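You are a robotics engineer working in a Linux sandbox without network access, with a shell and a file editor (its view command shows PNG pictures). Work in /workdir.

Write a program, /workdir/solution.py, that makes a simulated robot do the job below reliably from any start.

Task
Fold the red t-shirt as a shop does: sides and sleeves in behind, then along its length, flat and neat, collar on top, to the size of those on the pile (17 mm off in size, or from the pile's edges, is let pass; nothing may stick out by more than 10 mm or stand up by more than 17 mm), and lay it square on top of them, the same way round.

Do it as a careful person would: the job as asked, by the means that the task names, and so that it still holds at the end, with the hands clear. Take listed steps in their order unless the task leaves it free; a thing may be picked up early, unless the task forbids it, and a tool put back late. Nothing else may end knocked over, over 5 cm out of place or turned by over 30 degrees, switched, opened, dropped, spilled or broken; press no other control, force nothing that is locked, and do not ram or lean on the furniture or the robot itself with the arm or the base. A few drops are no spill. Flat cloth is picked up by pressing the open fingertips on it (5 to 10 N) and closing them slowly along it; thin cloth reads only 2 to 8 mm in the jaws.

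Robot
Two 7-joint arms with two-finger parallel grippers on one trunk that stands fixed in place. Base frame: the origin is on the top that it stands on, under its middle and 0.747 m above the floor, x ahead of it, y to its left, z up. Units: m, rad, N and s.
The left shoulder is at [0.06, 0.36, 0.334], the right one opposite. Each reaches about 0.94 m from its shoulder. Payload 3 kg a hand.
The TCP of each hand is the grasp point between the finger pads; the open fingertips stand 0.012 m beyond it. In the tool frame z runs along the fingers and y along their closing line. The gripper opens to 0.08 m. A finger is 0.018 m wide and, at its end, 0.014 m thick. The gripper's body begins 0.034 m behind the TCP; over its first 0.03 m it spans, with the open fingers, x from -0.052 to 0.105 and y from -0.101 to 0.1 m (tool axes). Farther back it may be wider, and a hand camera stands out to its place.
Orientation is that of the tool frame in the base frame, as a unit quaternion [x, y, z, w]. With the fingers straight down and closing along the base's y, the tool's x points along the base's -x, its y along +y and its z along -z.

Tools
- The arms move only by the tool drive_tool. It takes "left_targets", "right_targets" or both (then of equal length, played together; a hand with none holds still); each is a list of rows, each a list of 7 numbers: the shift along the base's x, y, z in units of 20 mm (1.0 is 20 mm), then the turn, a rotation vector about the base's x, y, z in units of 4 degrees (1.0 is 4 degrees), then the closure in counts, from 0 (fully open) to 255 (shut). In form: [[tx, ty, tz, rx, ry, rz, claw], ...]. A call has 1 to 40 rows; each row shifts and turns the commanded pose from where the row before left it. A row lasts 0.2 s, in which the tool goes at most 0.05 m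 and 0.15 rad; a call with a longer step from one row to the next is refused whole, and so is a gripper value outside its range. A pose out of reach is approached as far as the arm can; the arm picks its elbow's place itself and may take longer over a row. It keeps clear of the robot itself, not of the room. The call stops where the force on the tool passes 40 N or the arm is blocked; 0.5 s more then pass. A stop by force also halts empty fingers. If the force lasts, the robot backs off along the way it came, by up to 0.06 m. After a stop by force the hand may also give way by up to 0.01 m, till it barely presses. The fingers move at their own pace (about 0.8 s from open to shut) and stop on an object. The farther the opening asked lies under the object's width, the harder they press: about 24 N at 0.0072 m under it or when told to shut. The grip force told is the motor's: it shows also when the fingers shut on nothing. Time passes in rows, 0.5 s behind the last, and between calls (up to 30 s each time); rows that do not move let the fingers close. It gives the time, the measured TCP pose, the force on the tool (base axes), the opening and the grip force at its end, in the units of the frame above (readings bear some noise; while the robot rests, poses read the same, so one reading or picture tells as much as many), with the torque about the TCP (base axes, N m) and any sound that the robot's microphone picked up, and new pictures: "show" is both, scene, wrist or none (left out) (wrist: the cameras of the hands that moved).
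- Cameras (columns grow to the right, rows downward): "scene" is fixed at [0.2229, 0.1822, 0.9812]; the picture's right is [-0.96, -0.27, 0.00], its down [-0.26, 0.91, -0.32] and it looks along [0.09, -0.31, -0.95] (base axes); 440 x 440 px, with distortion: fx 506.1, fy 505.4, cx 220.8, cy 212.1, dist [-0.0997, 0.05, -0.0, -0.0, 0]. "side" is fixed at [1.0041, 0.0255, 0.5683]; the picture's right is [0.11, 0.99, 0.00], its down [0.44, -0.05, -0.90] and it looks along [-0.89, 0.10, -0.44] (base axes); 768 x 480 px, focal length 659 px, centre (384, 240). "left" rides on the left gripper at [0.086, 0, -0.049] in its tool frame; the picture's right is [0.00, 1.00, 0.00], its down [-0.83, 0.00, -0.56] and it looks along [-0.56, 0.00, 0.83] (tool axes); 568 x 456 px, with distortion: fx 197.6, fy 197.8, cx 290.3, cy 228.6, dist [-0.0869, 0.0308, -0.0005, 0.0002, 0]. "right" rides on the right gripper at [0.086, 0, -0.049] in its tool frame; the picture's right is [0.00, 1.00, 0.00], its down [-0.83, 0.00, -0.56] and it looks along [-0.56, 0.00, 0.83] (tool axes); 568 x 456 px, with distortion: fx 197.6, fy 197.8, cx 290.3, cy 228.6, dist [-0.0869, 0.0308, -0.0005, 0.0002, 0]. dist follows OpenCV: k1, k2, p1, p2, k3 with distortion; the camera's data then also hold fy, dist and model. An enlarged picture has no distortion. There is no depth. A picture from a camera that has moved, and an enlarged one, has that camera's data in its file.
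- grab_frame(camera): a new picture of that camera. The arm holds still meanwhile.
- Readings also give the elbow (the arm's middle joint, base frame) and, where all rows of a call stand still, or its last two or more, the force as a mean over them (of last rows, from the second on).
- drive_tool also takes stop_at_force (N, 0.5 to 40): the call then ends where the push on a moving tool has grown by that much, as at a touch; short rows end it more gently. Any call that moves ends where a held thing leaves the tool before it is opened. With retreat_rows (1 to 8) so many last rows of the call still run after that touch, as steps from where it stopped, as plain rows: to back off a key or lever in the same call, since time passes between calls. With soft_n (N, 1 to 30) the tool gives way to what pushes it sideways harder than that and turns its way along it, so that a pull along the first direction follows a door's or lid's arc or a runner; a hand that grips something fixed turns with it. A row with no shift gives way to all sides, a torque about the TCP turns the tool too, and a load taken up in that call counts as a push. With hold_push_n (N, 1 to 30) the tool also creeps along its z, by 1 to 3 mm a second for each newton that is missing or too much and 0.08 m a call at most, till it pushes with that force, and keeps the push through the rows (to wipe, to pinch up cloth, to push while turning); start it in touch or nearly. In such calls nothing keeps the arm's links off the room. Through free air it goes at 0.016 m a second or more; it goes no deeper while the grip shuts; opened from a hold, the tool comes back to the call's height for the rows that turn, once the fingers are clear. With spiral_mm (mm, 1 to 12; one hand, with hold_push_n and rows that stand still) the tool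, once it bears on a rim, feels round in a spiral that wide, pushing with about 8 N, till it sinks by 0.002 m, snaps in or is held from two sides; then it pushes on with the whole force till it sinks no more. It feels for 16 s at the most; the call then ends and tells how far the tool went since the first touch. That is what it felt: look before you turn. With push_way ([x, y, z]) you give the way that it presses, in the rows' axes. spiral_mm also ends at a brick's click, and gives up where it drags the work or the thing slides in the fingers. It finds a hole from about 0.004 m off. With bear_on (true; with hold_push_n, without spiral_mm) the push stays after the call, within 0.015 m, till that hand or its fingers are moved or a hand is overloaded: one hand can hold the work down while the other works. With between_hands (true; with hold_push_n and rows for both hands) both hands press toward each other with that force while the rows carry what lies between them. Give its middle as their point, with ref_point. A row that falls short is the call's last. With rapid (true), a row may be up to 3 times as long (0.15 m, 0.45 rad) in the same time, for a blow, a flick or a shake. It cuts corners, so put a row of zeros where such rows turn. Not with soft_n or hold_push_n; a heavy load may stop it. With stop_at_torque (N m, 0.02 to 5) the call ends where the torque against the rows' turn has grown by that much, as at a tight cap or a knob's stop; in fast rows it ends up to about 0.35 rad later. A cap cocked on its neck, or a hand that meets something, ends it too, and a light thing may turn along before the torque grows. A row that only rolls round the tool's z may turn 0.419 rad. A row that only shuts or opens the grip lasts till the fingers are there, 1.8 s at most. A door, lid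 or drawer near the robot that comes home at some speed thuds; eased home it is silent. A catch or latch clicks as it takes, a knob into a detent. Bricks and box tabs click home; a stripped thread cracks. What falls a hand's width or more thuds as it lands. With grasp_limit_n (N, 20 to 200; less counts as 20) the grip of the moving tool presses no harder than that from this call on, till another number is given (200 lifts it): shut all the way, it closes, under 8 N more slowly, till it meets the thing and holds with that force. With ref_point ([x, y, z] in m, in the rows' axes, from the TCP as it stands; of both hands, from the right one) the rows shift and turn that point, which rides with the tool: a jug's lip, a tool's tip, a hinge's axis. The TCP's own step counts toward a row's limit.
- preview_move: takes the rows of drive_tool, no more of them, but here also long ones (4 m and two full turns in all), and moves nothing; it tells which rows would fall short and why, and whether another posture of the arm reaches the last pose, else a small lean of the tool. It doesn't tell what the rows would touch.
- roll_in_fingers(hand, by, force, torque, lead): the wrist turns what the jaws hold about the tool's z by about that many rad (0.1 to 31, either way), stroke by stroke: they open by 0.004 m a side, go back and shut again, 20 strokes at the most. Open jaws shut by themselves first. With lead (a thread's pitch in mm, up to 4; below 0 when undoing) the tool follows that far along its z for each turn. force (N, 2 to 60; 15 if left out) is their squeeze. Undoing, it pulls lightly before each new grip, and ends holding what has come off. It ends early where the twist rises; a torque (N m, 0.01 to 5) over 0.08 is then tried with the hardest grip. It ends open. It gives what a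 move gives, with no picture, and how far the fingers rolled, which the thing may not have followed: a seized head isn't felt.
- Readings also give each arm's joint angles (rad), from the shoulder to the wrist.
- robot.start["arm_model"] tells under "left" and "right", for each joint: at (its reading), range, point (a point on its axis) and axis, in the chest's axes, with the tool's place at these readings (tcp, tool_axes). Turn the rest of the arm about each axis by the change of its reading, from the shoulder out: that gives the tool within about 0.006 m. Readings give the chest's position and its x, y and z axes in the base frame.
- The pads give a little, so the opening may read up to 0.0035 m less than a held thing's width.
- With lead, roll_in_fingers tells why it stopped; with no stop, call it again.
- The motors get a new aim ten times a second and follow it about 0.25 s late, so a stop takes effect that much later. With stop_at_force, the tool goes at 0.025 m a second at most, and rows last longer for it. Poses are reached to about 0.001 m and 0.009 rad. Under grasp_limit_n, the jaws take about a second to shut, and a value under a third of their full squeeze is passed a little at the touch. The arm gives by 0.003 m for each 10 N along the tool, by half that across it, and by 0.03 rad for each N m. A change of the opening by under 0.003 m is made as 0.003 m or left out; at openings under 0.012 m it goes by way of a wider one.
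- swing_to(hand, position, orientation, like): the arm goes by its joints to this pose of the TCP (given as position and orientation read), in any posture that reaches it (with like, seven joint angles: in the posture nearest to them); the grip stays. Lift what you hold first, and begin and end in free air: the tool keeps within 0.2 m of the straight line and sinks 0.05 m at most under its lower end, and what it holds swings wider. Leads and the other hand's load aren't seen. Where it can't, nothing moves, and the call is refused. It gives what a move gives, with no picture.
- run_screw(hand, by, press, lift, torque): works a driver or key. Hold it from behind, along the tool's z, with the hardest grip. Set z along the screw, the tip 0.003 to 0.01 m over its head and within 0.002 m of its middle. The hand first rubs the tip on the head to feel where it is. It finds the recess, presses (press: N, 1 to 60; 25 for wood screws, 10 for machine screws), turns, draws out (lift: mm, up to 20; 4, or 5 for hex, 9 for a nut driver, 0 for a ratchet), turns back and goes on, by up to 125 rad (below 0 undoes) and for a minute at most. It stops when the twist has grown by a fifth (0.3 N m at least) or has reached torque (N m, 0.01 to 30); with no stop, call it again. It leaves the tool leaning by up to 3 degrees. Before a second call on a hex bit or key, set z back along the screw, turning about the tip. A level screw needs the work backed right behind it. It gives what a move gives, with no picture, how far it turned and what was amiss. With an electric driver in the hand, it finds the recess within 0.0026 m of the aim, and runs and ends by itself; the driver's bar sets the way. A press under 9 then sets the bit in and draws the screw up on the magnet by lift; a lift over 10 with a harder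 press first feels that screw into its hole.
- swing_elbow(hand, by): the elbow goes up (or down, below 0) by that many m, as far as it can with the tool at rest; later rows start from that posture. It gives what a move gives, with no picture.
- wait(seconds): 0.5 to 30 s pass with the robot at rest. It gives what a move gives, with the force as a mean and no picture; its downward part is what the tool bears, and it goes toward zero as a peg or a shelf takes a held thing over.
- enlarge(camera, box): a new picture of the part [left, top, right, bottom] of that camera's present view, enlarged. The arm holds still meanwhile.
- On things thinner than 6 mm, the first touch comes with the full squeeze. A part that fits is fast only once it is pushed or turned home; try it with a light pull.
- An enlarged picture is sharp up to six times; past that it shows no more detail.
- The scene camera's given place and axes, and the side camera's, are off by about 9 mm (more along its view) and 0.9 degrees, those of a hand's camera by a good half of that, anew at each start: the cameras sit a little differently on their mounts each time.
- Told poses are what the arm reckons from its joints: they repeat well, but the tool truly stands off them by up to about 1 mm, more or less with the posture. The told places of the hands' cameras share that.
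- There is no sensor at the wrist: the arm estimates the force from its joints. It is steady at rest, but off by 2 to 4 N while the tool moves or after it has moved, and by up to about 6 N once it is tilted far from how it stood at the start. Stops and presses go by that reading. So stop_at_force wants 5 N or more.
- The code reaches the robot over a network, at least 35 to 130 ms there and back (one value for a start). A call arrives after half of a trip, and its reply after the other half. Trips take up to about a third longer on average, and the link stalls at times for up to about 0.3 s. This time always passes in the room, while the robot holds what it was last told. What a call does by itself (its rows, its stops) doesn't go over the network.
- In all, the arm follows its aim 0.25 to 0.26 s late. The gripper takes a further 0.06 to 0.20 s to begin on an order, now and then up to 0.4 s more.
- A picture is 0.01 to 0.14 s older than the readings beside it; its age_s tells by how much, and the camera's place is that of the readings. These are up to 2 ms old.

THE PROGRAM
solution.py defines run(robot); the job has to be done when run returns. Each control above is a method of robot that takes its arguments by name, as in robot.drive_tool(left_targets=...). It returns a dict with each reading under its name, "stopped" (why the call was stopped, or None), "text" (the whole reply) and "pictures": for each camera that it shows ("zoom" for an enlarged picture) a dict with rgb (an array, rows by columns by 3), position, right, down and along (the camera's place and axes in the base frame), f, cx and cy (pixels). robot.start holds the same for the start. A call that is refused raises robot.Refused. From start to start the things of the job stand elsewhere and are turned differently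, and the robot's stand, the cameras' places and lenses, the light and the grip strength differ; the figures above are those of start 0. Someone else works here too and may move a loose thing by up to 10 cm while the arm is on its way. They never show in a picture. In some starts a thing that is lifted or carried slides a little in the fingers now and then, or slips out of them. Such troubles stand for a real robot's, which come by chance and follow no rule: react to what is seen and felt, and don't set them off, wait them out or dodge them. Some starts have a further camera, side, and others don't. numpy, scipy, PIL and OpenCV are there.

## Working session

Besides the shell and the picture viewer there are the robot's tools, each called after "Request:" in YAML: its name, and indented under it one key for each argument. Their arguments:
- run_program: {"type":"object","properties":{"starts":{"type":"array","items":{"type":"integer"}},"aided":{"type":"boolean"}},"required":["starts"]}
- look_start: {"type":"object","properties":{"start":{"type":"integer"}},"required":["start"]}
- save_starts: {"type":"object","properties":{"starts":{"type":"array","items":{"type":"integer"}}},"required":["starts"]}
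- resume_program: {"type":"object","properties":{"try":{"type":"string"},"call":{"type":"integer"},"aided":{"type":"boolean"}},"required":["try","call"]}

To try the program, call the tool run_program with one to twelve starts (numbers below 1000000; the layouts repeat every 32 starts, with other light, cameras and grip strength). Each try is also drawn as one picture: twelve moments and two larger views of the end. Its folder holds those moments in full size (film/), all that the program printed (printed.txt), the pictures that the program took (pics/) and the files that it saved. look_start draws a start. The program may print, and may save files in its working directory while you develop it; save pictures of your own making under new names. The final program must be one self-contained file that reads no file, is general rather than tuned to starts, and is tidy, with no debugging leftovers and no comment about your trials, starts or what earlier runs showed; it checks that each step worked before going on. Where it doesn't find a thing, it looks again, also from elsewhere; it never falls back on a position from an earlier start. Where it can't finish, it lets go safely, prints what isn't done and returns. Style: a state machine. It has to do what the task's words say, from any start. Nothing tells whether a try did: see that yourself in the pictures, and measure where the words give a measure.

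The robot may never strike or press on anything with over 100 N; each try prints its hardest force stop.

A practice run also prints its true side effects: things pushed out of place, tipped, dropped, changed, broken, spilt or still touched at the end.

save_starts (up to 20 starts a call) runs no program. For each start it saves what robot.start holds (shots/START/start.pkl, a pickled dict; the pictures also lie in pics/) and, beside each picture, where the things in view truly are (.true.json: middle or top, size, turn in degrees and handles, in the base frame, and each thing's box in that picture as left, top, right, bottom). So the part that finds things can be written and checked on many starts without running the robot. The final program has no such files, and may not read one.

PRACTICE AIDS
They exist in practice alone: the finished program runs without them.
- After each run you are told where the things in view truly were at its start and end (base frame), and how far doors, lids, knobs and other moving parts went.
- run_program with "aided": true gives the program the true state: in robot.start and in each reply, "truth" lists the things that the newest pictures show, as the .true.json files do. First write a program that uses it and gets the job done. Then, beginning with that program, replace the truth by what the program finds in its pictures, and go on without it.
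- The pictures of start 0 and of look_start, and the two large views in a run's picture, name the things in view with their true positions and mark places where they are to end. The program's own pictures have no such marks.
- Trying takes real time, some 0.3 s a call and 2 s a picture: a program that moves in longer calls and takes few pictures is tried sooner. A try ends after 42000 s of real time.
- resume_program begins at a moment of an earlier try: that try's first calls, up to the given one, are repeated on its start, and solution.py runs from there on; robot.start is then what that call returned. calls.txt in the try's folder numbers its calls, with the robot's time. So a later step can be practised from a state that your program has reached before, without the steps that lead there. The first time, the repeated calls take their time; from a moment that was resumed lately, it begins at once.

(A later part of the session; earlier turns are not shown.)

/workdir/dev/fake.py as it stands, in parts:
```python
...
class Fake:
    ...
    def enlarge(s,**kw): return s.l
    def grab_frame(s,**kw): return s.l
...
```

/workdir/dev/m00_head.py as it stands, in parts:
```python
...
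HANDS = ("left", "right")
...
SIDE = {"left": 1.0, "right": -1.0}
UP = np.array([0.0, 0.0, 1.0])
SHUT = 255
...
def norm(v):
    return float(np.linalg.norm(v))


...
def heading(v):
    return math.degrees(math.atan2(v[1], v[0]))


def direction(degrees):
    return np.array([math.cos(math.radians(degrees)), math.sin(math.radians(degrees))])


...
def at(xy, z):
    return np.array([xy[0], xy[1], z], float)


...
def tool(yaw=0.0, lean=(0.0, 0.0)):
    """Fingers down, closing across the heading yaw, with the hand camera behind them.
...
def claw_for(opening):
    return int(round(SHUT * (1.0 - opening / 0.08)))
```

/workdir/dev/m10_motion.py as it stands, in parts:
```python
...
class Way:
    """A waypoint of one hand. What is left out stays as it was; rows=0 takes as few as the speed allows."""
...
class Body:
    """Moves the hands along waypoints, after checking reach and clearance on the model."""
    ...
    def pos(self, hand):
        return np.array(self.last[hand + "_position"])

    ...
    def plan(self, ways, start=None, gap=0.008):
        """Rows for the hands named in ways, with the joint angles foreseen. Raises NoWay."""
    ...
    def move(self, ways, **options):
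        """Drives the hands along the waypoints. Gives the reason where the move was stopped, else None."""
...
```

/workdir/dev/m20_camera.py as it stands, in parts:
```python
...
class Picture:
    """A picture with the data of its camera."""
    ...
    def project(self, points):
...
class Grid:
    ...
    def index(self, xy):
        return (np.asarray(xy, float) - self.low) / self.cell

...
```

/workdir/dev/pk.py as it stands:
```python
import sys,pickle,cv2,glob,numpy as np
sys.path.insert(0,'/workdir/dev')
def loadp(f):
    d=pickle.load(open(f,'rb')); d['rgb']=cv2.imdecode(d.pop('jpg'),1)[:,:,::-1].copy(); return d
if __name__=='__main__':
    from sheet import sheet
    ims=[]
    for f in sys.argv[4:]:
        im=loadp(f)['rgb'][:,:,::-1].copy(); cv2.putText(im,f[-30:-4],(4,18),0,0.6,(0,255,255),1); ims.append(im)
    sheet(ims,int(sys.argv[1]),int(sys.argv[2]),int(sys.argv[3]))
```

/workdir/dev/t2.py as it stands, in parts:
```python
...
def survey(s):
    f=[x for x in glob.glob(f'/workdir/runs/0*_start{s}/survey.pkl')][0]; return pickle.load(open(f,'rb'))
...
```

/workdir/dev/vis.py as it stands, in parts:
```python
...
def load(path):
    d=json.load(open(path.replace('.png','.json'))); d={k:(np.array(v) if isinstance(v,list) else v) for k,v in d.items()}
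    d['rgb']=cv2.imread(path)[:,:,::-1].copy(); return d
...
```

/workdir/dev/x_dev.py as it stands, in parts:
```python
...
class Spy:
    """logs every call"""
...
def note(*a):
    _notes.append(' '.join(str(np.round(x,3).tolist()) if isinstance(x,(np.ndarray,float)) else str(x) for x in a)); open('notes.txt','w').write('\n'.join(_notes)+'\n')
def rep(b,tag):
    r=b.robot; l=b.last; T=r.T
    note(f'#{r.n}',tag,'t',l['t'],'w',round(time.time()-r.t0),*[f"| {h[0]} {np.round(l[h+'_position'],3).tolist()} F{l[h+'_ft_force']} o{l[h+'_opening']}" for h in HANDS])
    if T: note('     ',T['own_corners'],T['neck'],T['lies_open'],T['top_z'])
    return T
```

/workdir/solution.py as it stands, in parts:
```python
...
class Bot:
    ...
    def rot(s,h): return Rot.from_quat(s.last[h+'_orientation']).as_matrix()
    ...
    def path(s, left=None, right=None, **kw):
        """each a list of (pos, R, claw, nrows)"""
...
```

```bash
cd /workdir; python3 - <<'E'
import json,glob,pickle,numpy as np
E=pickle.load(open('dev/edges.pkl','rb'))
P={}
for s in range(32):
    T={}
    for f in glob.glob(f'shots/{s}/pics/*.true.json'):
        for t in json.load(open(f))['things']: T[t['name']]=t
    for f in glob.glob(f'runs/0*_start{s}/survey.pkl'):
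        for t in pickle.load(open(f,'rb')).get('truth',[]): T.setdefault(t['name'],t)
    P[s]=T
    bb=[t for n,t in T.items() if 'folded' in n]
    if not bb: print(s,'none'); continue
    b=bb[0]; c=np.array(b['centre']); a=np.radians(b['yaw']); u=np.array([np.cos(a),np.sin(a),0]); v=np.array([-u[1],u[0],0])
    sg=np.sign(c[1]); far=np.array([0.06,-sg*0.36,0.334]); near=np.array([0.06,sg*0.36,0.334])
    cs=[c+i*u*b['size'][0]/2+j*v*b['size'][1]/2+[0,0,0.02] for j in(1,-1) for i in(1,-1)]
    print(s,b['name'][7:10],c[:2],b['yaw'],'far',[round(float(np.linalg.norm(p-far)),2) for p in cs],'near r',[round(float(np.linalg.norm((p-near)[:2])),2) for p in cs],E[s][0],round(E[s][1],2),T['red t-shirt']['centre'][:2])
pickle.dump(P,open('dev/truth0.pkl','wb'))
E
ls runs/008_start5; cat runs/008_start5/printed.txt | head -20
```

```text
0 blu [0.279 0.497] 71.0 far [1.03, 0.85, 1.01, 0.83] near r [0.3, 0.12, 0.4, 0.3] 0.0 0.53 [0.292, 0.045]
1 blu [0.216 0.567] 83.0 far [1.07, 0.89, 1.08, 0.9] near r [0.32, 0.13, 0.4, 0.28] 3.0 0.51 [0.221, 0.137]
2 blu [0.4   0.418] 72.0 far [0.98, 0.8, 1.0, 0.82] near r [0.32, 0.2, 0.49, 0.43] -15.0 0.44 [0.213, -0.05]
3 blu [0.334 0.395] 63.0 far [0.95, 0.78, 0.93, 0.75] near r [0.27, 0.13, 0.42, 0.35] -6.0 0.48 [0.212, 0.062]
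4 blu [ 0.342 -0.422] -82.0 far [0.99, 0.82, 0.95, 0.77] near r [0.43, 0.39, 0.25, 0.16] 12.0 0.68 [0.212, -0.065]
5 none
6 blu [0.306 0.247] 106.0 far [0.72, 0.57, 0.84, 0.72] near r [0.12, 0.29, 0.33, 0.42] 4.0 0.5 [0.223, -0.053]
7 blu [ 0.374 -0.514] -105.0 far [1.11, 0.97, 0.99, 0.83] near r [0.49, 0.46, 0.28, 0.23] 9.0 0.71 [0.155, -0.117]
8 blu [0.229 0.558] 63.0 far [1.09, 0.92, 1.03, 0.86] near r [0.35, 0.17, 0.39, 0.24] -1.0 0.53 [0.248, 0.117]
9 blu [0.193 0.572] 83.0 far [1.07, 0.89, 1.08, 0.9] near r [0.32, 0.13, 0.39, 0.26] -2.0 0.46 [0.252, 0.116]
10 blu [0.304 0.532] 82.0 far [1.05, 0.86, 1.07, 0.89] near r [0.32, 0.15, 0.45, 0.35] -10.0 0.45 [0.216, 0.098]
11 blu [0.192 0.569] 102.0 far [1.03, 0.86, 1.1, 0.94] near r [0.28, 0.1, 0.4, 0.3] -9.0 0.4 [0.235, 0.182]
12 blu [ 0.381 -0.523] -107.0 far [1.12, 0.98, 1.0, 0.84] near r [0.49, 0.47, 0.29, 0.24] 13.0 0.68 [0.248, -0.149]
13 blu [0.273 0.456] 66.0 far [1.0, 0.83, 0.97, 0.79] near r [0.27, 0.09, 0.38, 0.28] 0.0 0.47 [0.248, 0.168]
14 blu [0.323 0.487] 39.0 far [1.06, 0.92, 0.95, 0.79] near r [0.38, 0.2, 0.42, 0.26] -30.0 0.38 [0.213, 0.057]
15 blu [0.189 0.534] 63.0 far [1.07, 0.9, 1.0, 0.83] near r [0.32, 0.14, 0.34, 0.19] -13.0 0.39 [0.171, 0.152]
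16 blu [0.311 0.449] 95.0 far [0.94, 0.77, 1.02, 0.86] near r [0.22, 0.15, 0.41, 0.37] -5.0 0.49 [0.221, 0.026]
17 blu [0.408 0.484] 30.0 far [1.09, 0.96, 0.97, 0.81] near r [0.46, 0.27, 0.49, 0.32] -32.0 0.33 [0.199, 0.056]
18 none
19 blu [ 0.212 -0.515] -57.0 far [0.98, 0.8, 1.06, 0.9] near r [0.35, 0.2, 0.32, 0.14] 14.0 0.63 [0.194, -0.075]
20 blu [ 0.301 -0.461] -108.0 far [1.03, 0.89, 0.92, 0.76] near r [0.39, 0.38, 0.19, 0.16] 7.0 0.71 [0.202, -0.128]
21 blu [ 0.183 -0.594] -84.0 far [1.1, 0.92, 1.09, 0.91] near r [0.4, 0.26, 0.34, 0.15] 8.0 0.68 [0.221, -0.126]
22 blu [0.293 0.499] 67.0 far [1.04, 0.86, 1.01, 0.83] near r [0.32, 0.13, 0.42, 0.3] -5.0 0.51 [0.226, 0.037]
23 blu [0.35  0.544] 91.0 far [1.04, 0.87, 1.11, 0.94] near r [0.33, 0.2, 0.49, 0.42] -5.0 0.48 [0.286, 0.034]
24 blu [0.287 0.447] 60.0 far [1.0, 0.83, 0.95, 0.77] near r [0.29, 0.1, 0.39, 0.28] 0.0 0.53 [0.301, 0.054]
25 blu [0.299 0.39 ] 105.0 far [0.86, 0.7, 0.97, 0.83] near r [0.14, 0.18, 0.36, 0.38] 2.0 0.53 [0.249, 0.093]
26 blu [ 0.244 -0.577] -59.0 far [1.05, 0.87, 1.12, 0.95] near r [0.41, 0.25, 0.38, 0.2] 12.0 0.63 [0.218, -0.125]
27 blu [0.296 0.268] 101.0 far [0.76, 0.6, 0.86, 0.72] near r [0.11, 0.25, 0.33, 0.4] 6.0 0.48 [0.2, -0.117]
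28 blu [0.388 0.37 ] 53.0 far [0.96, 0.79, 0.92, 0.74] near r [0.33, 0.18, 0.48, 0.39] -11.0 0.48 [0.217, -0.037]
29 none
30 blu [0.388 0.39 ] 70.0 far [0.95, 0.77, 0.96, 0.79] near r [0.3, 0.19, 0.47, 0.42] -9.0 0.49 [0.215, -0.028]
31 blu [0.38  0.415] 80.0 far [0.95, 0.78, 1.0, 0.83] near r [0.28, 0.19, 0.47, 0.42] -10.0 0.49 [0.301, 0.019]
calls.txt
film
film.png
pics
printed.txt
solution.py
survey.pkl
wall 1799034682.0705416
[-0.0089, 0.3269, 0.6509] [-0.0031, -0.392, 0.6529] None 1799034685.7584975
```

```bash
cd /workdir; ls runs/009_start23/*.pkl runs/009_start0/*.pkl | tr '\n' ' '; python3 dev/pk.py 3 568 453 runs/009_start23/p031_zoom.pkl runs/009_start23/p027_side.pkl runs/009_start0/p017_side.pkl runs/009_start0/p019_side.pkl runs/009_start0/p018_scene.pkl runs/009_start25/p018_scene.pkl
```

```text
runs/009_start0/log.pkl runs/009_start0/p003_left.pkl runs/009_start0/p003_scene.pkl runs/009_start0/p004_zoom.pkl runs/009_start0/p006_left.pkl runs/009_start0/p007_left.pkl runs/009_start0/p009_left.pkl runs/009_start0/p009_scene.pkl runs/009_start0/p011_right.pkl runs/009_start0/p011_scene.pkl runs/009_start0/p012_zoom.pkl runs/009_start0/p014_right.pkl runs/009_start0/p015_right.pkl runs/009_start0/p016_left.pkl runs/009_start0/p016_right.pkl runs/009_start0/p016_scene.pkl runs/009_start0/p017_side.pkl runs/009_start0/p018_left.pkl runs/009_start0/p018_right.pkl runs/009_start0/p018_scene.pkl runs/009_start0/p019_side.pkl runs/009_start23/log.pkl runs/009_start23/p003_left.pkl runs/009_start23/p003_scene.pkl runs/009_start23/p004_zoom.pkl runs/009_start23/p006_left.pkl runs/009_start23/p007_left.pkl runs/009_start23/p009_left.pkl runs/009_start23/p009_scene.pkl runs/009_start23/p011_right.pkl runs/009_start23/p011_scene.pkl runs/009_start23/p012_zoom.pkl runs/009_start23/p014_right.pkl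 runs/009_start23/p015_right.pkl runs/009_start23/p016_left.pkl runs/009_start23/p016_right.pkl runs/009_start23/p016_scene.pkl runs/009_start23/p017_side.pkl runs/009_start23/p018_left.pkl runs/009_start23/p018_right.pkl runs/009_start23/p018_scene.pkl runs/009_start23/p019_side.pkl runs/009_start23/p021_right.pkl runs/009_start23/p021_scene.pkl runs/009_start23/p022_zoom.pkl runs/009_start23/p024_right.pkl runs/009_start23/p025_right.pkl runs/009_start23/p026_left.pkl runs/009_start23/p026_right.pkl runs/009_start23/p026_scene.pkl runs/009_start23/p027_side.pkl runs/009_start23/p028_left.pkl runs/009_start23/p028_right.pkl runs/009_start23/p028_scene.pkl runs/009_start23/p030_left.pkl runs/009_start23/p030_scene.pkl runs/009_start23/p031_zoom.pkl runs/009_start23/p032_side.pkl 
```

View /workdir/v/a.png

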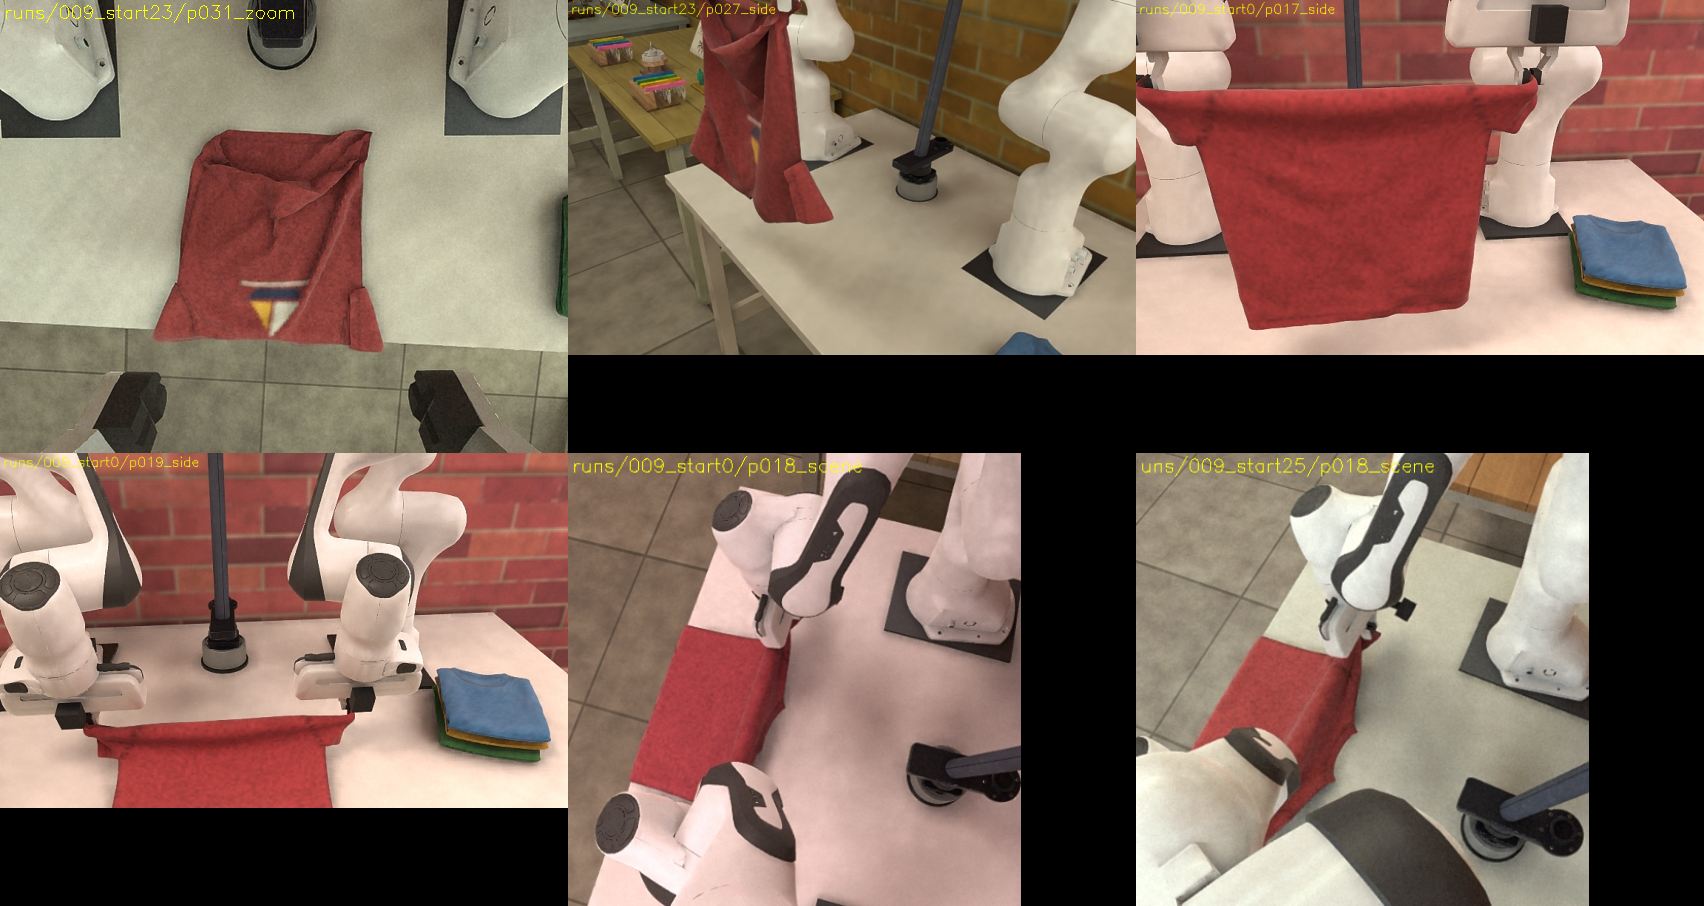

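```bash
cd /workdir; tail -8 runs/009_start0/notes.txt; tail -4 runs/009_start25/notes.txt; cat /tmp/w/dry.py; cat dev/sheet.py; python3 - <<'E'
import pickle
L=pickle.load(open('/workdir/runs/009_start0/log.pkl','rb'))
e=L[17]; print({k:v for k,v in e.items() if k not in('kw',)})
s=pickle.load(open('/workdir/shots/0/start.pkl','rb')); print(s['arm_model']['left'])
E
```

```text
#14 touch t 35.7 w 499 | l [0.409, 0.251, 0.1] F[1.4, -0.3, 1.1] o0.0035 | r [0.488, -0.173, 0.009] F[-1.4, -0.6, 2.0] o0.0394
      [[0.389, 0.063, -0.006], [0.383, -0.158, -0.006], [0.484, -0.191, 0.006], [0.394, 0.259, 0.086]] [0.372, 0.039, 0.013] 0.37 0.1
#15 shut t 37.3 w 529 | l [0.409, 0.251, 0.1] F[1.5, -0.4, 1.0] o0.0035 | r [0.488, -0.173, 0.059] F[0.1, -0.2, -0.5] o0.0039
      [[0.389, 0.063, -0.006], [0.384, -0.158, -0.006], [0.486, -0.188, 0.058], [0.394, 0.259, 0.086]] [0.376, 0.036, 0.011] 0.36 0.1
#16 diag t 40.8 w 594 | l [0.449, 0.216, 0.42] F[1.0, -0.2, 0.2] o0.0035 | r [0.449, -0.216, 0.42] F[-0.9, -0.2, -2.2] o0.0039
      [[0.461, 0.158, 0.1], [0.473, -0.142, 0.09], [0.435, -0.214, 0.419], [0.432, 0.216, 0.406]] [0.448, -0.001, 0.332] 0.14 0.426
#18 laid t 44.0 w 643 | l [0.329, 0.217, 0.09] F[2.5, 0.3, 0.9] o0.0035 | r [0.329, -0.216, 0.09] F[-0.7, -0.2, 0.2] o0.0039
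      [[0.552, 0.152, -0.084], [0.554, -0.149, -0.079], [0.316, -0.215, 0.094], [0.308, 0.217, 0.083]] [0.324, -0.001, 0.001] 0.54 0.099
#16 diag t 41.4 w 592 | l [0.449, 0.218, 0.42] F[-0.9, -0.1, -0.8] o0.0031 | r [0.448, -0.219, 0.419] F[0.8, 0.0, -1.0] o0.0041
      [[0.46, 0.148, 0.085], [0.49, -0.15, 0.076], [0.433, -0.218, 0.415], [0.437, 0.218, 0.409]] [0.431, -0.009, 0.319] 0.18 0.421
#18 laid t 44.5 w 638 | l [0.329, 0.218, 0.09] F[0.3, 0.0, -0.7] o0.0031 | r [0.328, -0.22, 0.089] F[1.2, 0.0, -2.0] o0.0041
      [[0.544, 0.145, -0.114], [0.563, -0.159, -0.108], [0.312, -0.218, 0.09], [0.314, 0.217, 0.084]] [0.291, -0.01, -0.004] 0.62 0.092
import sys; sys.path[:0]=['/workdir','/workdir/dev']
import solution as S, fake
for st in (0,24,23,31,9,8,13,25):
    class F2(fake.Fake):
        def drive_tool(s,**kw):
            l=super().drive_tool(**kw); s.k=getattr(s,'k',0)+1
            oc=[[.3,0,0],[.3,0,0],[.3,-.1,0],[.37,.05,0]] if s.k<7 else [[.37,-.22,0],[.5,-.1,0],[.3,-.1,0],[.37,.25,0]]
            l['truth']=[dict(name='red t-shirt',own_corners=oc,centre=[.37,0,0],neck=0,lies_open=0,top_z=0)]; return l
    S._notes.clear(); S.run(F2(S,st)); print(st,[x[:30] for x in S._notes if x[0]=='#'][-1:])
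import sys,cv2,numpy as np
def sheet(files,cols=3,w=520,h=420,out='/workdir/v/a.png'):
    ims=[]
    for f in files:
        im=cv2.imread(f) if isinstance(f,str) else f
        s=min(w/im.shape[1],h/im.shape[0]); im=cv2.resize(im,None,fx=s,fy=s,interpolation=cv2.INTER_AREA)
        o=np.zeros((h,w,3),np.uint8); o[:im.shape[0],:im.shape[1]]=im[:h,:w]
        if isinstance(f,str): cv2.putText(o,f.split('/')[-1][:-4],(4,16),0,0.5,(0,255,255),1)
        ims.append(o)
    while len(ims)%cols: ims.append(np.zeros((h,w,3),np.uint8))
    cv2.imwrite(out,np.vstack([np.hstack(ims[i:i+cols]) for i in range(0,len(ims),cols)]))
if __name__=='__main__':
    sheet(sys.argv[4:],int(sys.argv[1]),int(sys.argv[2]),int(sys.argv[3]))
{'stopped': None, 'text': "t: 44.0\nleft_position: [0.3289, 0.2171, 0.0903]\nleft_orientation: [0.002, 0.985, -0.001, -0.171]\nleft_ft_force: [2.5, 0.3, 0.9]\nleft_ft_torque: [0.05, 0.07, -0.08]\nleft_opening: 0.0035\nleft_gripper_force: 23.7\nleft_joint angles: [0.213, 0.0, 0.232, 2.81, 0.239, 0.658, 0.227]\nleft_elbow: [0.1341, 0.3249, 0.65]\nright_position: [0.3291, -0.2162, 0.0896]\nright_orientation: [-0.004, 0.985, -0.001, -0.173]\nright_ft_force: [-0.7, -0.2, 0.2]\nright_ft_torque: [0.03, -0.04, -0.14]\nright_opening: 0.0039\nright_gripper_force: 24.2\nright_joint angles: [0.18, 0.003, 0.264, 2.805, 0.236, 0.661, 0.229]\nright_elbow: [0.1359, -0.324, 0.6501]\nleft joints allow a turn about the tool's z of: [3.84, -1.745]\nright joints allow a turn about the tool's z of: [1.745, -3.84]\nchest position: [-0.0001, 0.0002, 0.3341]\nchest axes: [[1.0, 0.0, 0.0], [0.0, 1.0, 0.0], [0.0, 0.0, 1.0]]", 't': 44.0, 'left_position': [0.3289, 0.2171, 0.0903], 'left_orientation': [0.002, 0.985, -0.001, -0.171], 'left_ft_force': [2.5, 0.3, 0.9], 'left_ft_torque': [0.05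, 0.07, -0.08], 'left_opening': 0.0035, 'left_gripper_force': 23.7, 'left_joint angles': [0.213, 0.0, 0.232, 2.81, 0.239, 0.658, 0.227], 'left_elbow': [0.1341, 0.3249, 0.65], 'right_position': [0.3291, -0.2162, 0.0896], 'right_orientation': [-0.004, 0.985, -0.001, -0.173], 'right_ft_force': [-0.7, -0.2, 0.2], 'right_ft_torque': [0.03, -0.04, -0.14], 'right_opening': 0.0039, 'right_gripper_force': 24.2, 'right_joint angles': [0.18, 0.003, 0.264, 2.805, 0.236, 0.661, 0.229], 'right_elbow': [0.1359, -0.324, 0.6501], "left joints allow a turn about the tool's z of": [3.84, -1.745], "right joints allow a turn about the tool's z of": [1.745, -3.84], 'chest position': [-0.0001, 0.0002, 0.3341], 'chest axes': [[1.0, 0.0, 0.0], [0.0, 1.0, 0.0], [0.0, 0.0, 1.0]], 'truth': [{'name': 'red t-shirt', 'centre': [0.414, -0.001, 0.021], 'corners': [[0.55, 0.158, -0.028], [0.303, 0.217, 0.092], [0.31, -0.218, 0.094], [0.554, -0.163, -0.037]], 'top_z': 0.099, 'own_corners': [[0.552, 0.152, -0.084], [0.554, -0.149, -0.079], [0.316, -0.215, 0.094], [0.308, 0.217, 0.083]], 'lies_open': 0.54, 'neck': [0.324, -0.001, 0.001]}, {'name': 'folded blue t-shirt', 'centre': [0.279, 0.497, 0.045], 'size': [0.189, 0.229, 0.021], 'yaw': 71.0, 'tilt': 0, 'foot_top_z': [0.034, 0.055]}, {'name': 'folded green t-shirt', 'centre': [0.275, 0.494, 0.003], 'size': [0.189, 0.229, 0.021], 'yaw': 70.0, 'tilt': 0, 'foot_top_z': [-0.01, 0.015]}, {'name': 'folded yellow t-shirt', 'centre': [0.271, 0.503, 0.023], 'size': [0.189, 0.229, 0.021], 'yaw': 72.0, 'tilt': 0, 'foot_top_z': [0.011, 0.036]}], 'call': 'drive_tool', 'n': 18, 'wall': 642.621591091156}
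{'at': [0.07138, -0.24365, 0.01588, 2.47191, 0.00419, 0.91298, 0.08325], 'range': [[-2.86234, 2.86234], [-1.72788, 1.72788], [-2.86234, 2.86234], [0.10472, 3.03687], [-2.86234, 2.86234], [-0.57596, 3.12414], [-3.64774, 2.07694]], 'point': [[0.06, 0.36, 0.0], [0.06, 0.36, 0.0], [-0.016, 0.3654, 0.3067], [0.0637, 0.3584, 0.3266], [0.4168, 0.3283, 0.1572], [0.4168, 0.3283, 0.1572], [0.5045, 0.321, 0.0503]], 'axis': [[0.0, 0.0, -1.0], [0.0713, 0.9975, 0.0], [0.2407, -0.0172, -0.9705], [0.0867, 0.9962, 0.0038], [-0.7888, 0.0663, 0.6111], [0.0841, 0.9965, 0.0005], [-0.0003, -0.0005, 1.0]], 'slides': [False, False, False, False, False, False, False], 'tcp': [0.5046, 0.321, -0.0497], 'tool_axes': [[-1.0, 0.001, -0.0003], [0.001, 1.0, 0.0005], [0.0003, 0.0005, -1.0]]}
```

```bash
cd /workdir; cat > dev/x_exp.py <<'E'
FOOT={h:np.array([0.06,SIDE[h]*0.36]) for h in HANDS}
def nat(h,p,yaw=None,a=None):
    d=np.asarray(p[:2])-FOOT[h]; r=norm(d)
    if yaw is None: yaw=heading(d)
    if a is None: a=float(np.interp(r,[0.17,0.22,0.32,0.45],[35,28,15,0]))
    return tool(yaw,a*direction(yaw))
class X:
    def __init__(s,robot,zt):
        s.r=Spy(robot); s.b=Body(s.r); s.zt=zt
    def tip(s,p,z,rot):
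        "TCP place for fingertips at p,z"
        return at(p,z)-0.012*rot[:,2]
    def hover(s,spec,op=0.04,z=0.03,via=0.12):
        s.b.move({h:[Way(s.tip(p,s.zt+via,R),R,claw_for(op)),Way(s.tip(p,s.zt+z,R))] for h,(p,R) in spec.items()})
    def touch(s,h,depth=0.04):
        b=s.b; b.move({h:[Way(b.aim[h].pos-depth*UP,speed=0.025)]},stop_at_force=6)
    def shut(s,hands,lift=0.02,**k):
        b=s.b; b.move({h:[Way(b.pos(h)-0.001*UP,claw=SHUT),Way(rows=2),Way(b.pos(h)+lift*UP,rows=2)] for h in hands},**k)
    def pinch(s,spec,op=0.04,lift=0.02,**k):
        s.hover(spec,op)
        for h in spec: s.touch(h)
        rep(s.b,'touch'); s.shut(spec,lift,show='wrist'); rep(s.b,'shut')
    def let(s,hands,op=0.04,up=0.1):
        b=s.b; b.move({h:[Way(claw=claw_for(op)),Way(b.pos(h)+up*UP)] for h in hands})
    def zoom(s,h,c,half=0.28,z=0):
        pic=Picture(s.r.grab_frame(camera=h)['pictures'][h])
        px=pic.project(np.array([[c[0]+i*half,c[1]+j*half,z] for i in(-1,1) for j in(-1,1)]))
        lo=np.clip(px.min(0),0,pic.size); hi=np.clip(px.max(0),0,pic.size)
        s.r.enlarge(camera=h,box=[int(lo[0]),int(lo[1]),int(hi[0]),int(hi[1])])
    def side(s): s.r.grab_frame(camera='side')
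    def look(s,c=(0.33,0),half=0.25,tag='look',hands=HANDS):
        s.b.move({h:[Way([0.40,SIDE[h]*0.2,0.40],tool(0,(28,0)))] for h in HANDS})
        for h in hands: s.zoom(h,c,half)
        s.side(); return rep(s.b,tag)
def run(robot):
    try: go(robot)
    except Trouble as e: note('TROUBLE',e); print(e)
E
cat > dev/e7.py <<'E'
def go(robot):
    x=X(robot,-0.009); b=x.b; zt=x.zt
    b.move({h:[Way(at(p,0.06),nat(h,p,-SIDE[h]*30,33),speed=0.15)] for h,p in (('left',(0.21,0.216)),('right',(0.21,-0.216)))},show='scene'); T=rep(b,'drag')
    b.move({'right':[Way(claw=claw_for(0.04)),Way([0.3,-0.2,0.2],tool(0,(20,0)))]},show='wrist'); T=rep(b,'let')
    oc=np.array(T['own_corners']); p=oc[0,:2]+[-0.011,-0.011]
    x.pinch({'right':(p,tool(-45))})
    D=0.315
    def ends(c,z,a,ang=0):
        "hands for the cloth leaving the table at line x=c, rising at angle a; z is the hem hand's run"
        u=np.array([math.cos(math.radians(a)),0,math.sin(math.radians(a))])
        return {'left':np.array([c,0.154,zt+0.012])+u*(z+0.07),'right':np.array([c,-0.154,zt+0.012])+u*z}
    R={'left':tool(-90+90),'right':tool(-45-30)}
    R={'left':tool(-60,(0,0)),'right':tool(-75)}
    e=ends(0.36,0.42,90)
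    b.move({'left':[Way([0.28,0.2,0.3],tool(-40,(20,-10)),rows=7),Way(e['left'],tool(-60),rows=7),Way(rows=3)],'right':[Way([0.46,0.0,0.25],tool(-60),rows=7),Way(e['right'],tool(-75),rows=7),Way(rows=3)]},show='both'); rep(b,'hang'); x.side()
    F=0.49
    seq=[ends(0.30,0.33,90),ends(F,0.045,15)]
    b.move({h:[Way(seq[0][h],rows=4),Way(seq[1][h],rows=12)] for h in HANDS},show='both'); rep(b,'laid'); x.side()
    b.move({h:[Way(ends(F,0.045,a)[h],rows=1) for a in range(30,171,14)] for h in HANDS},show='both'); rep(b,'folded'); x.side()
    x.let(HANDS); x.look((0.36,0))
E
cat > dev/mk.sh <<'E'
cd /workdir/dev; cat m00_head.py m10_motion.py m20_camera.py x_dev.py x_exp.py $1.py > ../solution.py
E
cat > dev/dry.py <<'E'
"""dry.py try call : run solution.py on the fake robot from a logged state"""
import sys,pickle,os,re; sys.path[:0]=['/workdir','/workdir/dev']
import solution as S, fake, numpy as np
t,n=sys.argv[1],int(sys.argv[2]); st=int(t.split('start')[1])
os.chdir('/tmp/w')
F=fake.Fake(S,st%32)
if n:
    L=pickle.load(open(f'/workdir/runs/{t}/log.pkl','rb')); e=[x for x in L if x['n']==n][0] if len(sys.argv)<4 else L[int(sys.argv[3])]
    tr=[x['truth'] for x in L if x['n']<=e['n'] and x.get('truth')][-1]
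    F.l={k:v for k,v in e.items()}; F.l['truth']=tr; F.start=dict(F.start,**F.l)
if hasattr(S,'X'): S.X.zoom=lambda *a,**k:None
S.run(F); print('\n'.join(x[:60] for x in S._notes if x[0] in '#T'))
E
sh dev/mk.sh e7; python3 dev/dry.py 009_start0 18
```

```text
the left arm has no room at [0.3  0.15 0.4 ]
#1 drag t 45.5 w 0 | l [0.21, 0.216, 0.06] F[2.5, 0.3, 0.9] 
#2 let t 47.0 w 0 | l [0.21, 0.216, 0.06] F[2.5, 0.3, 0.9] o
#4 touch t 51.8 w 0 | l [0.21, 0.216, 0.06] F[2.5, 0.3, 0.9]
#5 shut t 53.3 w 0 | l [0.21, 0.216, 0.06] F[2.5, 0.3, 0.9] 
#6 hang t 57.2 w 0 | l [0.36, 0.154, 0.493] F[2.5, 0.3, 0.9]
TROUBLE the left arm has no room at [0.3  0.15 0.4 ]
```

```bash
cd /workdir; sed -i 's/seq=\[ends(0.30,0.33,90)/seq=[ends(0.34,0.30,90)/' dev/e7.py; sh dev/mk.sh e7; python3 dev/dry.py 009_start0 18
```

```text
#1 drag t 45.5 w 0 | l [0.21, 0.216, 0.06] F[2.5, 0.3, 0.9] 
#2 let t 47.0 w 0 | l [0.21, 0.216, 0.06] F[2.5, 0.3, 0.9] o
#4 touch t 51.8 w 0 | l [0.21, 0.216, 0.06] F[2.5, 0.3, 0.9]
#5 shut t 53.3 w 0 | l [0.21, 0.216, 0.06] F[2.5, 0.3, 0.9] 
#6 hang t 57.2 w 0 | l [0.36, 0.154, 0.493] F[2.5, 0.3, 0.9]
#8 laid t 60.9 w 0 | l [0.601, 0.154, 0.033] F[2.5, 0.3, 0.9
#10 folded t 63.6 w 0 | l [0.377, 0.154, 0.023] F[2.5, 0.3, 
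#14 look t 67.4 w 0 | l [0.4, 0.2, 0.4] F[2.5, 0.3, 0.9] o0.
```

Request:
resume_program:
  try: "009_start0"
  call: 18
  aided: true

```text
start 0: the program ran to its end; ended at 48 s after 2 calls; force stops 0; side effects: red tee is still touched; picture: runs/012_start0/film.png
truly, at the start (base frame, m): red t-shirt middle [0.292, 0.045, 0.014], its own corners (two of the hem, then the upper outer ends) [[0.328, 0.087, -0.004], [0.291, 0.038, -0.006], [0.236, 0.087, -0.006], [0.38, -0.041, -0.006]], the middle of its top edge [0.265, -0.006, -0.005], 22% lying open; folded blue t-shirt middle [0.279, 0.497, 0.045], turned 71.0 degrees; folded yellow t-shirt middle [0.271, 0.503, 0.023], turned 72.0 degrees; folded green t-shirt middle [0.275, 0.494, 0.003], turned 70.0 degrees
truly, at the end (base frame, m): red t-shirt middle [0.29, 0.001, 0.002], its own corners (two of the hem, then the upper outer ends) [[0.506, 0.157, -0.006], [0.497, -0.166, 0.002], [0.177, -0.232, -0.006], [0.19, 0.227, 0.058]], the middle of its top edge [0.236, 0.004, -0.006], 76% lying open; folded blue t-shirt middle [0.279, 0.497, 0.045], turned 71.0 degrees; folded green t-shirt middle [0.275, 0.494, 0.003], turned 70.0 degrees; folded yellow t-shirt middle [0.271, 0.503, 0.023], turned 72.0 degrees
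the arms would meet
```

```bash
cd /workdir; tail -4 runs/012_start0/calls.txt; cat runs/012_start0/notes.txt; ls runs/012_start0
```

```text
17 40.9 s grab_frame
18 44.0 s drive_tool
19 45.6 s drive_tool
20 47.6 s drive_tool
#1 drag t 45.6 w 16 | l [0.209, 0.216, 0.06] F[3.1, 0.7, 1.6] o0.0035 | r [0.21, -0.216, 0.059] F[-0.2, -0.4, -1.0] o0.0039
      [[0.505, 0.157, -0.006], [0.5, -0.166, 0.002], [0.199, -0.221, 0.067], [0.19, 0.227, 0.058]] [0.236, -0.003, -0.006] 0.7 0.072
#2 let t 47.6 w 36 | l [0.21, 0.216, 0.06] F[2.7, 0.9, 1.4] o0.0035 | r [0.3, -0.2, 0.2] F[-0.8, 0.4, -1.1] o0.0398
      [[0.506, 0.157, -0.006], [0.497, -0.166, 0.002], [0.177, -0.232, -0.006], [0.19, 0.227, 0.058]] [0.236, 0.004, -0.006] 0.76 0.072
TROUBLE the arms would meet
calls.txt
film
film.png
log.pkl
notes.txt
p001_scene.pkl
p002_right.pkl
pics
printed.txt
solution.py
```

```bash
cd /workdir; python3 - <<'E'
s=open('dev/e7.py').read()
a=s.index("    b.move({h:[Way(at(p,0.06)"); b=s.index("    oc=np.array")
s=s[:a]+"    T=x.r.T\n    b.move({'left':[Way([0.24,0.25,0.05],nat('left',(0.24,0.25),0,27))]})\n"+s[b:]
s=s.replace("x.pinch({'right':(p,tool(-45))})","x.pinch({'right':(p,tool(-45,(10,-10)))})")
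open('dev/e7.py','w').write(s)
E
sed -i 's/\[0.24,0.25,0.05\],nat(.left.,(0.24,0.25),0,27)/[0.21,0.22,0.05],nat("left",(0.21,0.22),-60,30)/' dev/e7.py
sh dev/mk.sh e7; python3 dev/dry.py 012_start0 2; cat > /tmp/w/q.py <<'E'
import sys,pickle,os; sys.path[:0]=['/workdir','/workdir/dev']; os.chdir('/tmp/w')
import solution as S, fake, numpy as np
from solution import *
for ly,la,lp in((-30,33,(.21,.22)),(-60,30,(.21,.22)),(-70,25,(.21,.18)),(-80,25,(.19,.16)),(-60,20,(.22,.16))):
  for ry,ra in ((-45,0),(-45,15),(-45,-20),(0,0),(45,0),(45,-20),(135,0),(90,-20)):
    F=fake.Fake(S,0); e=pickle.load(open('/workdir/runs/012_start0/log.pkl','rb'))[-1]; F.l=dict(e); F.start=dict(F.start,**e)
    x=X(F,-0.009)
    try:
        x.b.move({'left':[Way(at(lp,0.05),nat('left',lp,ly,la))]}); x.hover({'right':((0.495,0.146),nat('right',(0.495,0.146),ry,ra))}); print(ly,la,ry,ra,'ok')
    except Trouble as t: print(ly,la,ry,ra,t)
E
python3 /tmp/w/q.py
```

```text
#3 touch t 53.7 w 0 | l [0.21, 0.22, 0.05] F[2.7, 0.9, 1.4] 
#4 shut t 55.2 w 0 | l [0.21, 0.22, 0.05] F[2.7, 0.9, 1.4] o
#5 hang t 59.1 w 0 | l [0.36, 0.154, 0.493] F[2.7, 0.9, 1.4]
#7 laid t 62.8 w 0 | l [0.601, 0.154, 0.033] F[2.7, 0.9, 1.4
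#9 folded t 65.5 w 0 | l [0.377, 0.154, 0.023] F[2.7, 0.9, 1
#13 look t 69.3 w 0 | l [0.4, 0.2, 0.4] F[2.7, 0.9, 1.4] o0.
-30 33 -45 0 the arms would meet
-30 33 -45 15 ok
-30 33 -45 -20 the arms would meet
-30 33 0 0 the arms would meet
-30 33 45 0 the arms would meet
-30 33 45 -20 the arms would meet
-30 33 135 0 the arms would meet
-30 33 90 -20 ok
-60 30 -45 0 ok
-60 30 -45 15 ok
-60 30 -45 -20 the right hand cannot reach [0.49 0.15 0.12]
-60 30 0 0 ok
-60 30 45 0 ok
-60 30 45 -20 ok
-60 30 135 0 ok
-60 30 90 -20 ok
-70 25 -45 0 ok
-70 25 -45 15 ok
-70 25 -45 -20 the right hand cannot reach [0.49 0.15 0.12]
-70 25 0 0 ok
-70 25 45 0 ok
-70 25 45 -20 ok
-70 25 135 0 ok
-70 25 90 -20 ok
-80 25 -45 0 ok
-80 25 -45 15 ok
-80 25 -45 -20 the right hand cannot reach [0.49 0.15 0.12]
-80 25 0 0 ok
-80 25 45 0 ok
-80 25 45 -20 ok
-80 25 135 0 ok
-80 25 90 -20 ok
-60 20 -45 0 ok
-60 20 -45 15 ok
-60 20 -45 -20 the arms would meet
-60 20 0 0 ok
-60 20 45 0 ok
-60 20 45 -20 the arms would meet
-60 20 135 0 ok
-60 20 90 -20 ok
```

```bash
cd /workdir; sed -i 's/tool(-45,(10,-10))/tool(-45)/' dev/e7.py; sh dev/mk.sh e7; python3 dev/dry.py 012_start0 2 | tail -2
```

```text
#9 folded t 65.5 w 0 | l [0.377, 0.154, 0.023] F[2.7, 0.9, 1
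#13 look t 69.3 w 0 | l [0.4, 0.2, 0.4] F[2.7, 0.9, 1.4] o0.
```

Request:
resume_program:
  try: "012_start0"
  call: 20
  aided: true

```text
start 0: the program ran to its end; ended at 56 s after 4 calls; force stops 0; side effects: red tee is still touched; picture: runs/013_start0/film.png
truly, at the start (base frame, m): red t-shirt middle [0.292, 0.045, 0.014], its own corners (two of the hem, then the upper outer ends) [[0.328, 0.087, -0.004], [0.291, 0.038, -0.006], [0.236, 0.087, -0.006], [0.38, -0.041, -0.006]], the middle of its top edge [0.265, -0.006, -0.005], 22% lying open; folded blue t-shirt middle [0.279, 0.497, 0.045], turned 71.0 degrees; folded yellow t-shirt middle [0.271, 0.503, 0.023], turned 72.0 degrees; folded green t-shirt middle [0.275, 0.494, 0.003], turned 70.0 degrees
truly, at the end (base frame, m): red t-shirt middle [0.298, 0.011, 0.0], its own corners (two of the hem, then the upper outer ends) [[0.496, 0.146, 0.017], [0.506, -0.157, 0.001], [0.177, -0.223, -0.006], [0.199, 0.239, 0.047]], the middle of its top edge [0.243, 0.012, -0.006], 79% lying open; folded green t-shirt middle [0.275, 0.494, 0.003], turned 70.0 degrees; folded blue t-shirt middle [0.279, 0.497, 0.045], turned 71.0 degrees; folded yellow t-shirt middle [0.271, 0.503, 0.023], turned 72.0 degrees
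the arms would meet
```

```bash
cd /workdir; cat runs/013_start0/notes.txt; ls runs/013_start0
```

```text
#3 touch t 54.0 w 56 | l [0.21, 0.22, 0.051] F[2.7, -0.9, 1.3] o0.0035 | r [0.495, 0.147, 0.008] F[-2.4, 0.3, 2.1] o0.0398
      [[0.506, 0.157, -0.004], [0.497, -0.167, 0.002], [0.177, -0.232, -0.006], [0.199, 0.239, 0.047]] [0.236, 0.004, -0.006] 0.78 0.062
#4 shut t 55.6 w 74 | l [0.21, 0.22, 0.051] F[2.7, -0.8, 1.3] o0.0035 | r [0.495, 0.146, 0.027] F[-0.8, -0.3, -1.4] o0.0023
      [[0.496, 0.146, 0.017], [0.506, -0.157, 0.001], [0.177, -0.223, -0.006], [0.199, 0.239, 0.047]] [0.243, 0.012, -0.006] 0.79 0.062
TROUBLE the arms would meet
calls.txt
film
film.png
log.pkl
notes.txt
p004_right.pkl
pics
printed.txt
solution.py
```

```bash
cd /workdir; python3 - <<'E'
s=open('dev/e7.py').read()
a=s.index("    T=x.r.T\n"); b=s.index("    D=0.315")
s=s[:a]+s[b:]
s=s.replace("Way([0.28,0.2,0.3],tool(-40,(20,-10)),rows=7)","Way([0.25,0.2,0.28],tool(-60,(10,-15)),rows=7)").replace("Way([0.46,0.0,0.25],tool(-60),rows=7)","Way([0.46,-0.02,0.25],tool(-45),rows=7)")
open('dev/e7.py','w').write(s)
s=open('dev/dry.py').read()
s=s.replace("S.run(F)","S.Body.plan.__defaults__=(None,0.022)\nS.run(F)")
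open('dev/dry.py','w').write(s)
E
sh dev/mk.sh e7; python3 dev/dry.py 013_start0 4; tail -2 runs/013_start0/calls.txt
```

```text
the left arm has no room at [0.25 0.2  0.28]
TROUBLE the left arm has no room at [0.25 0.2  0.28]
23 54.0 s drive_tool
24 55.6 s drive_tool
```

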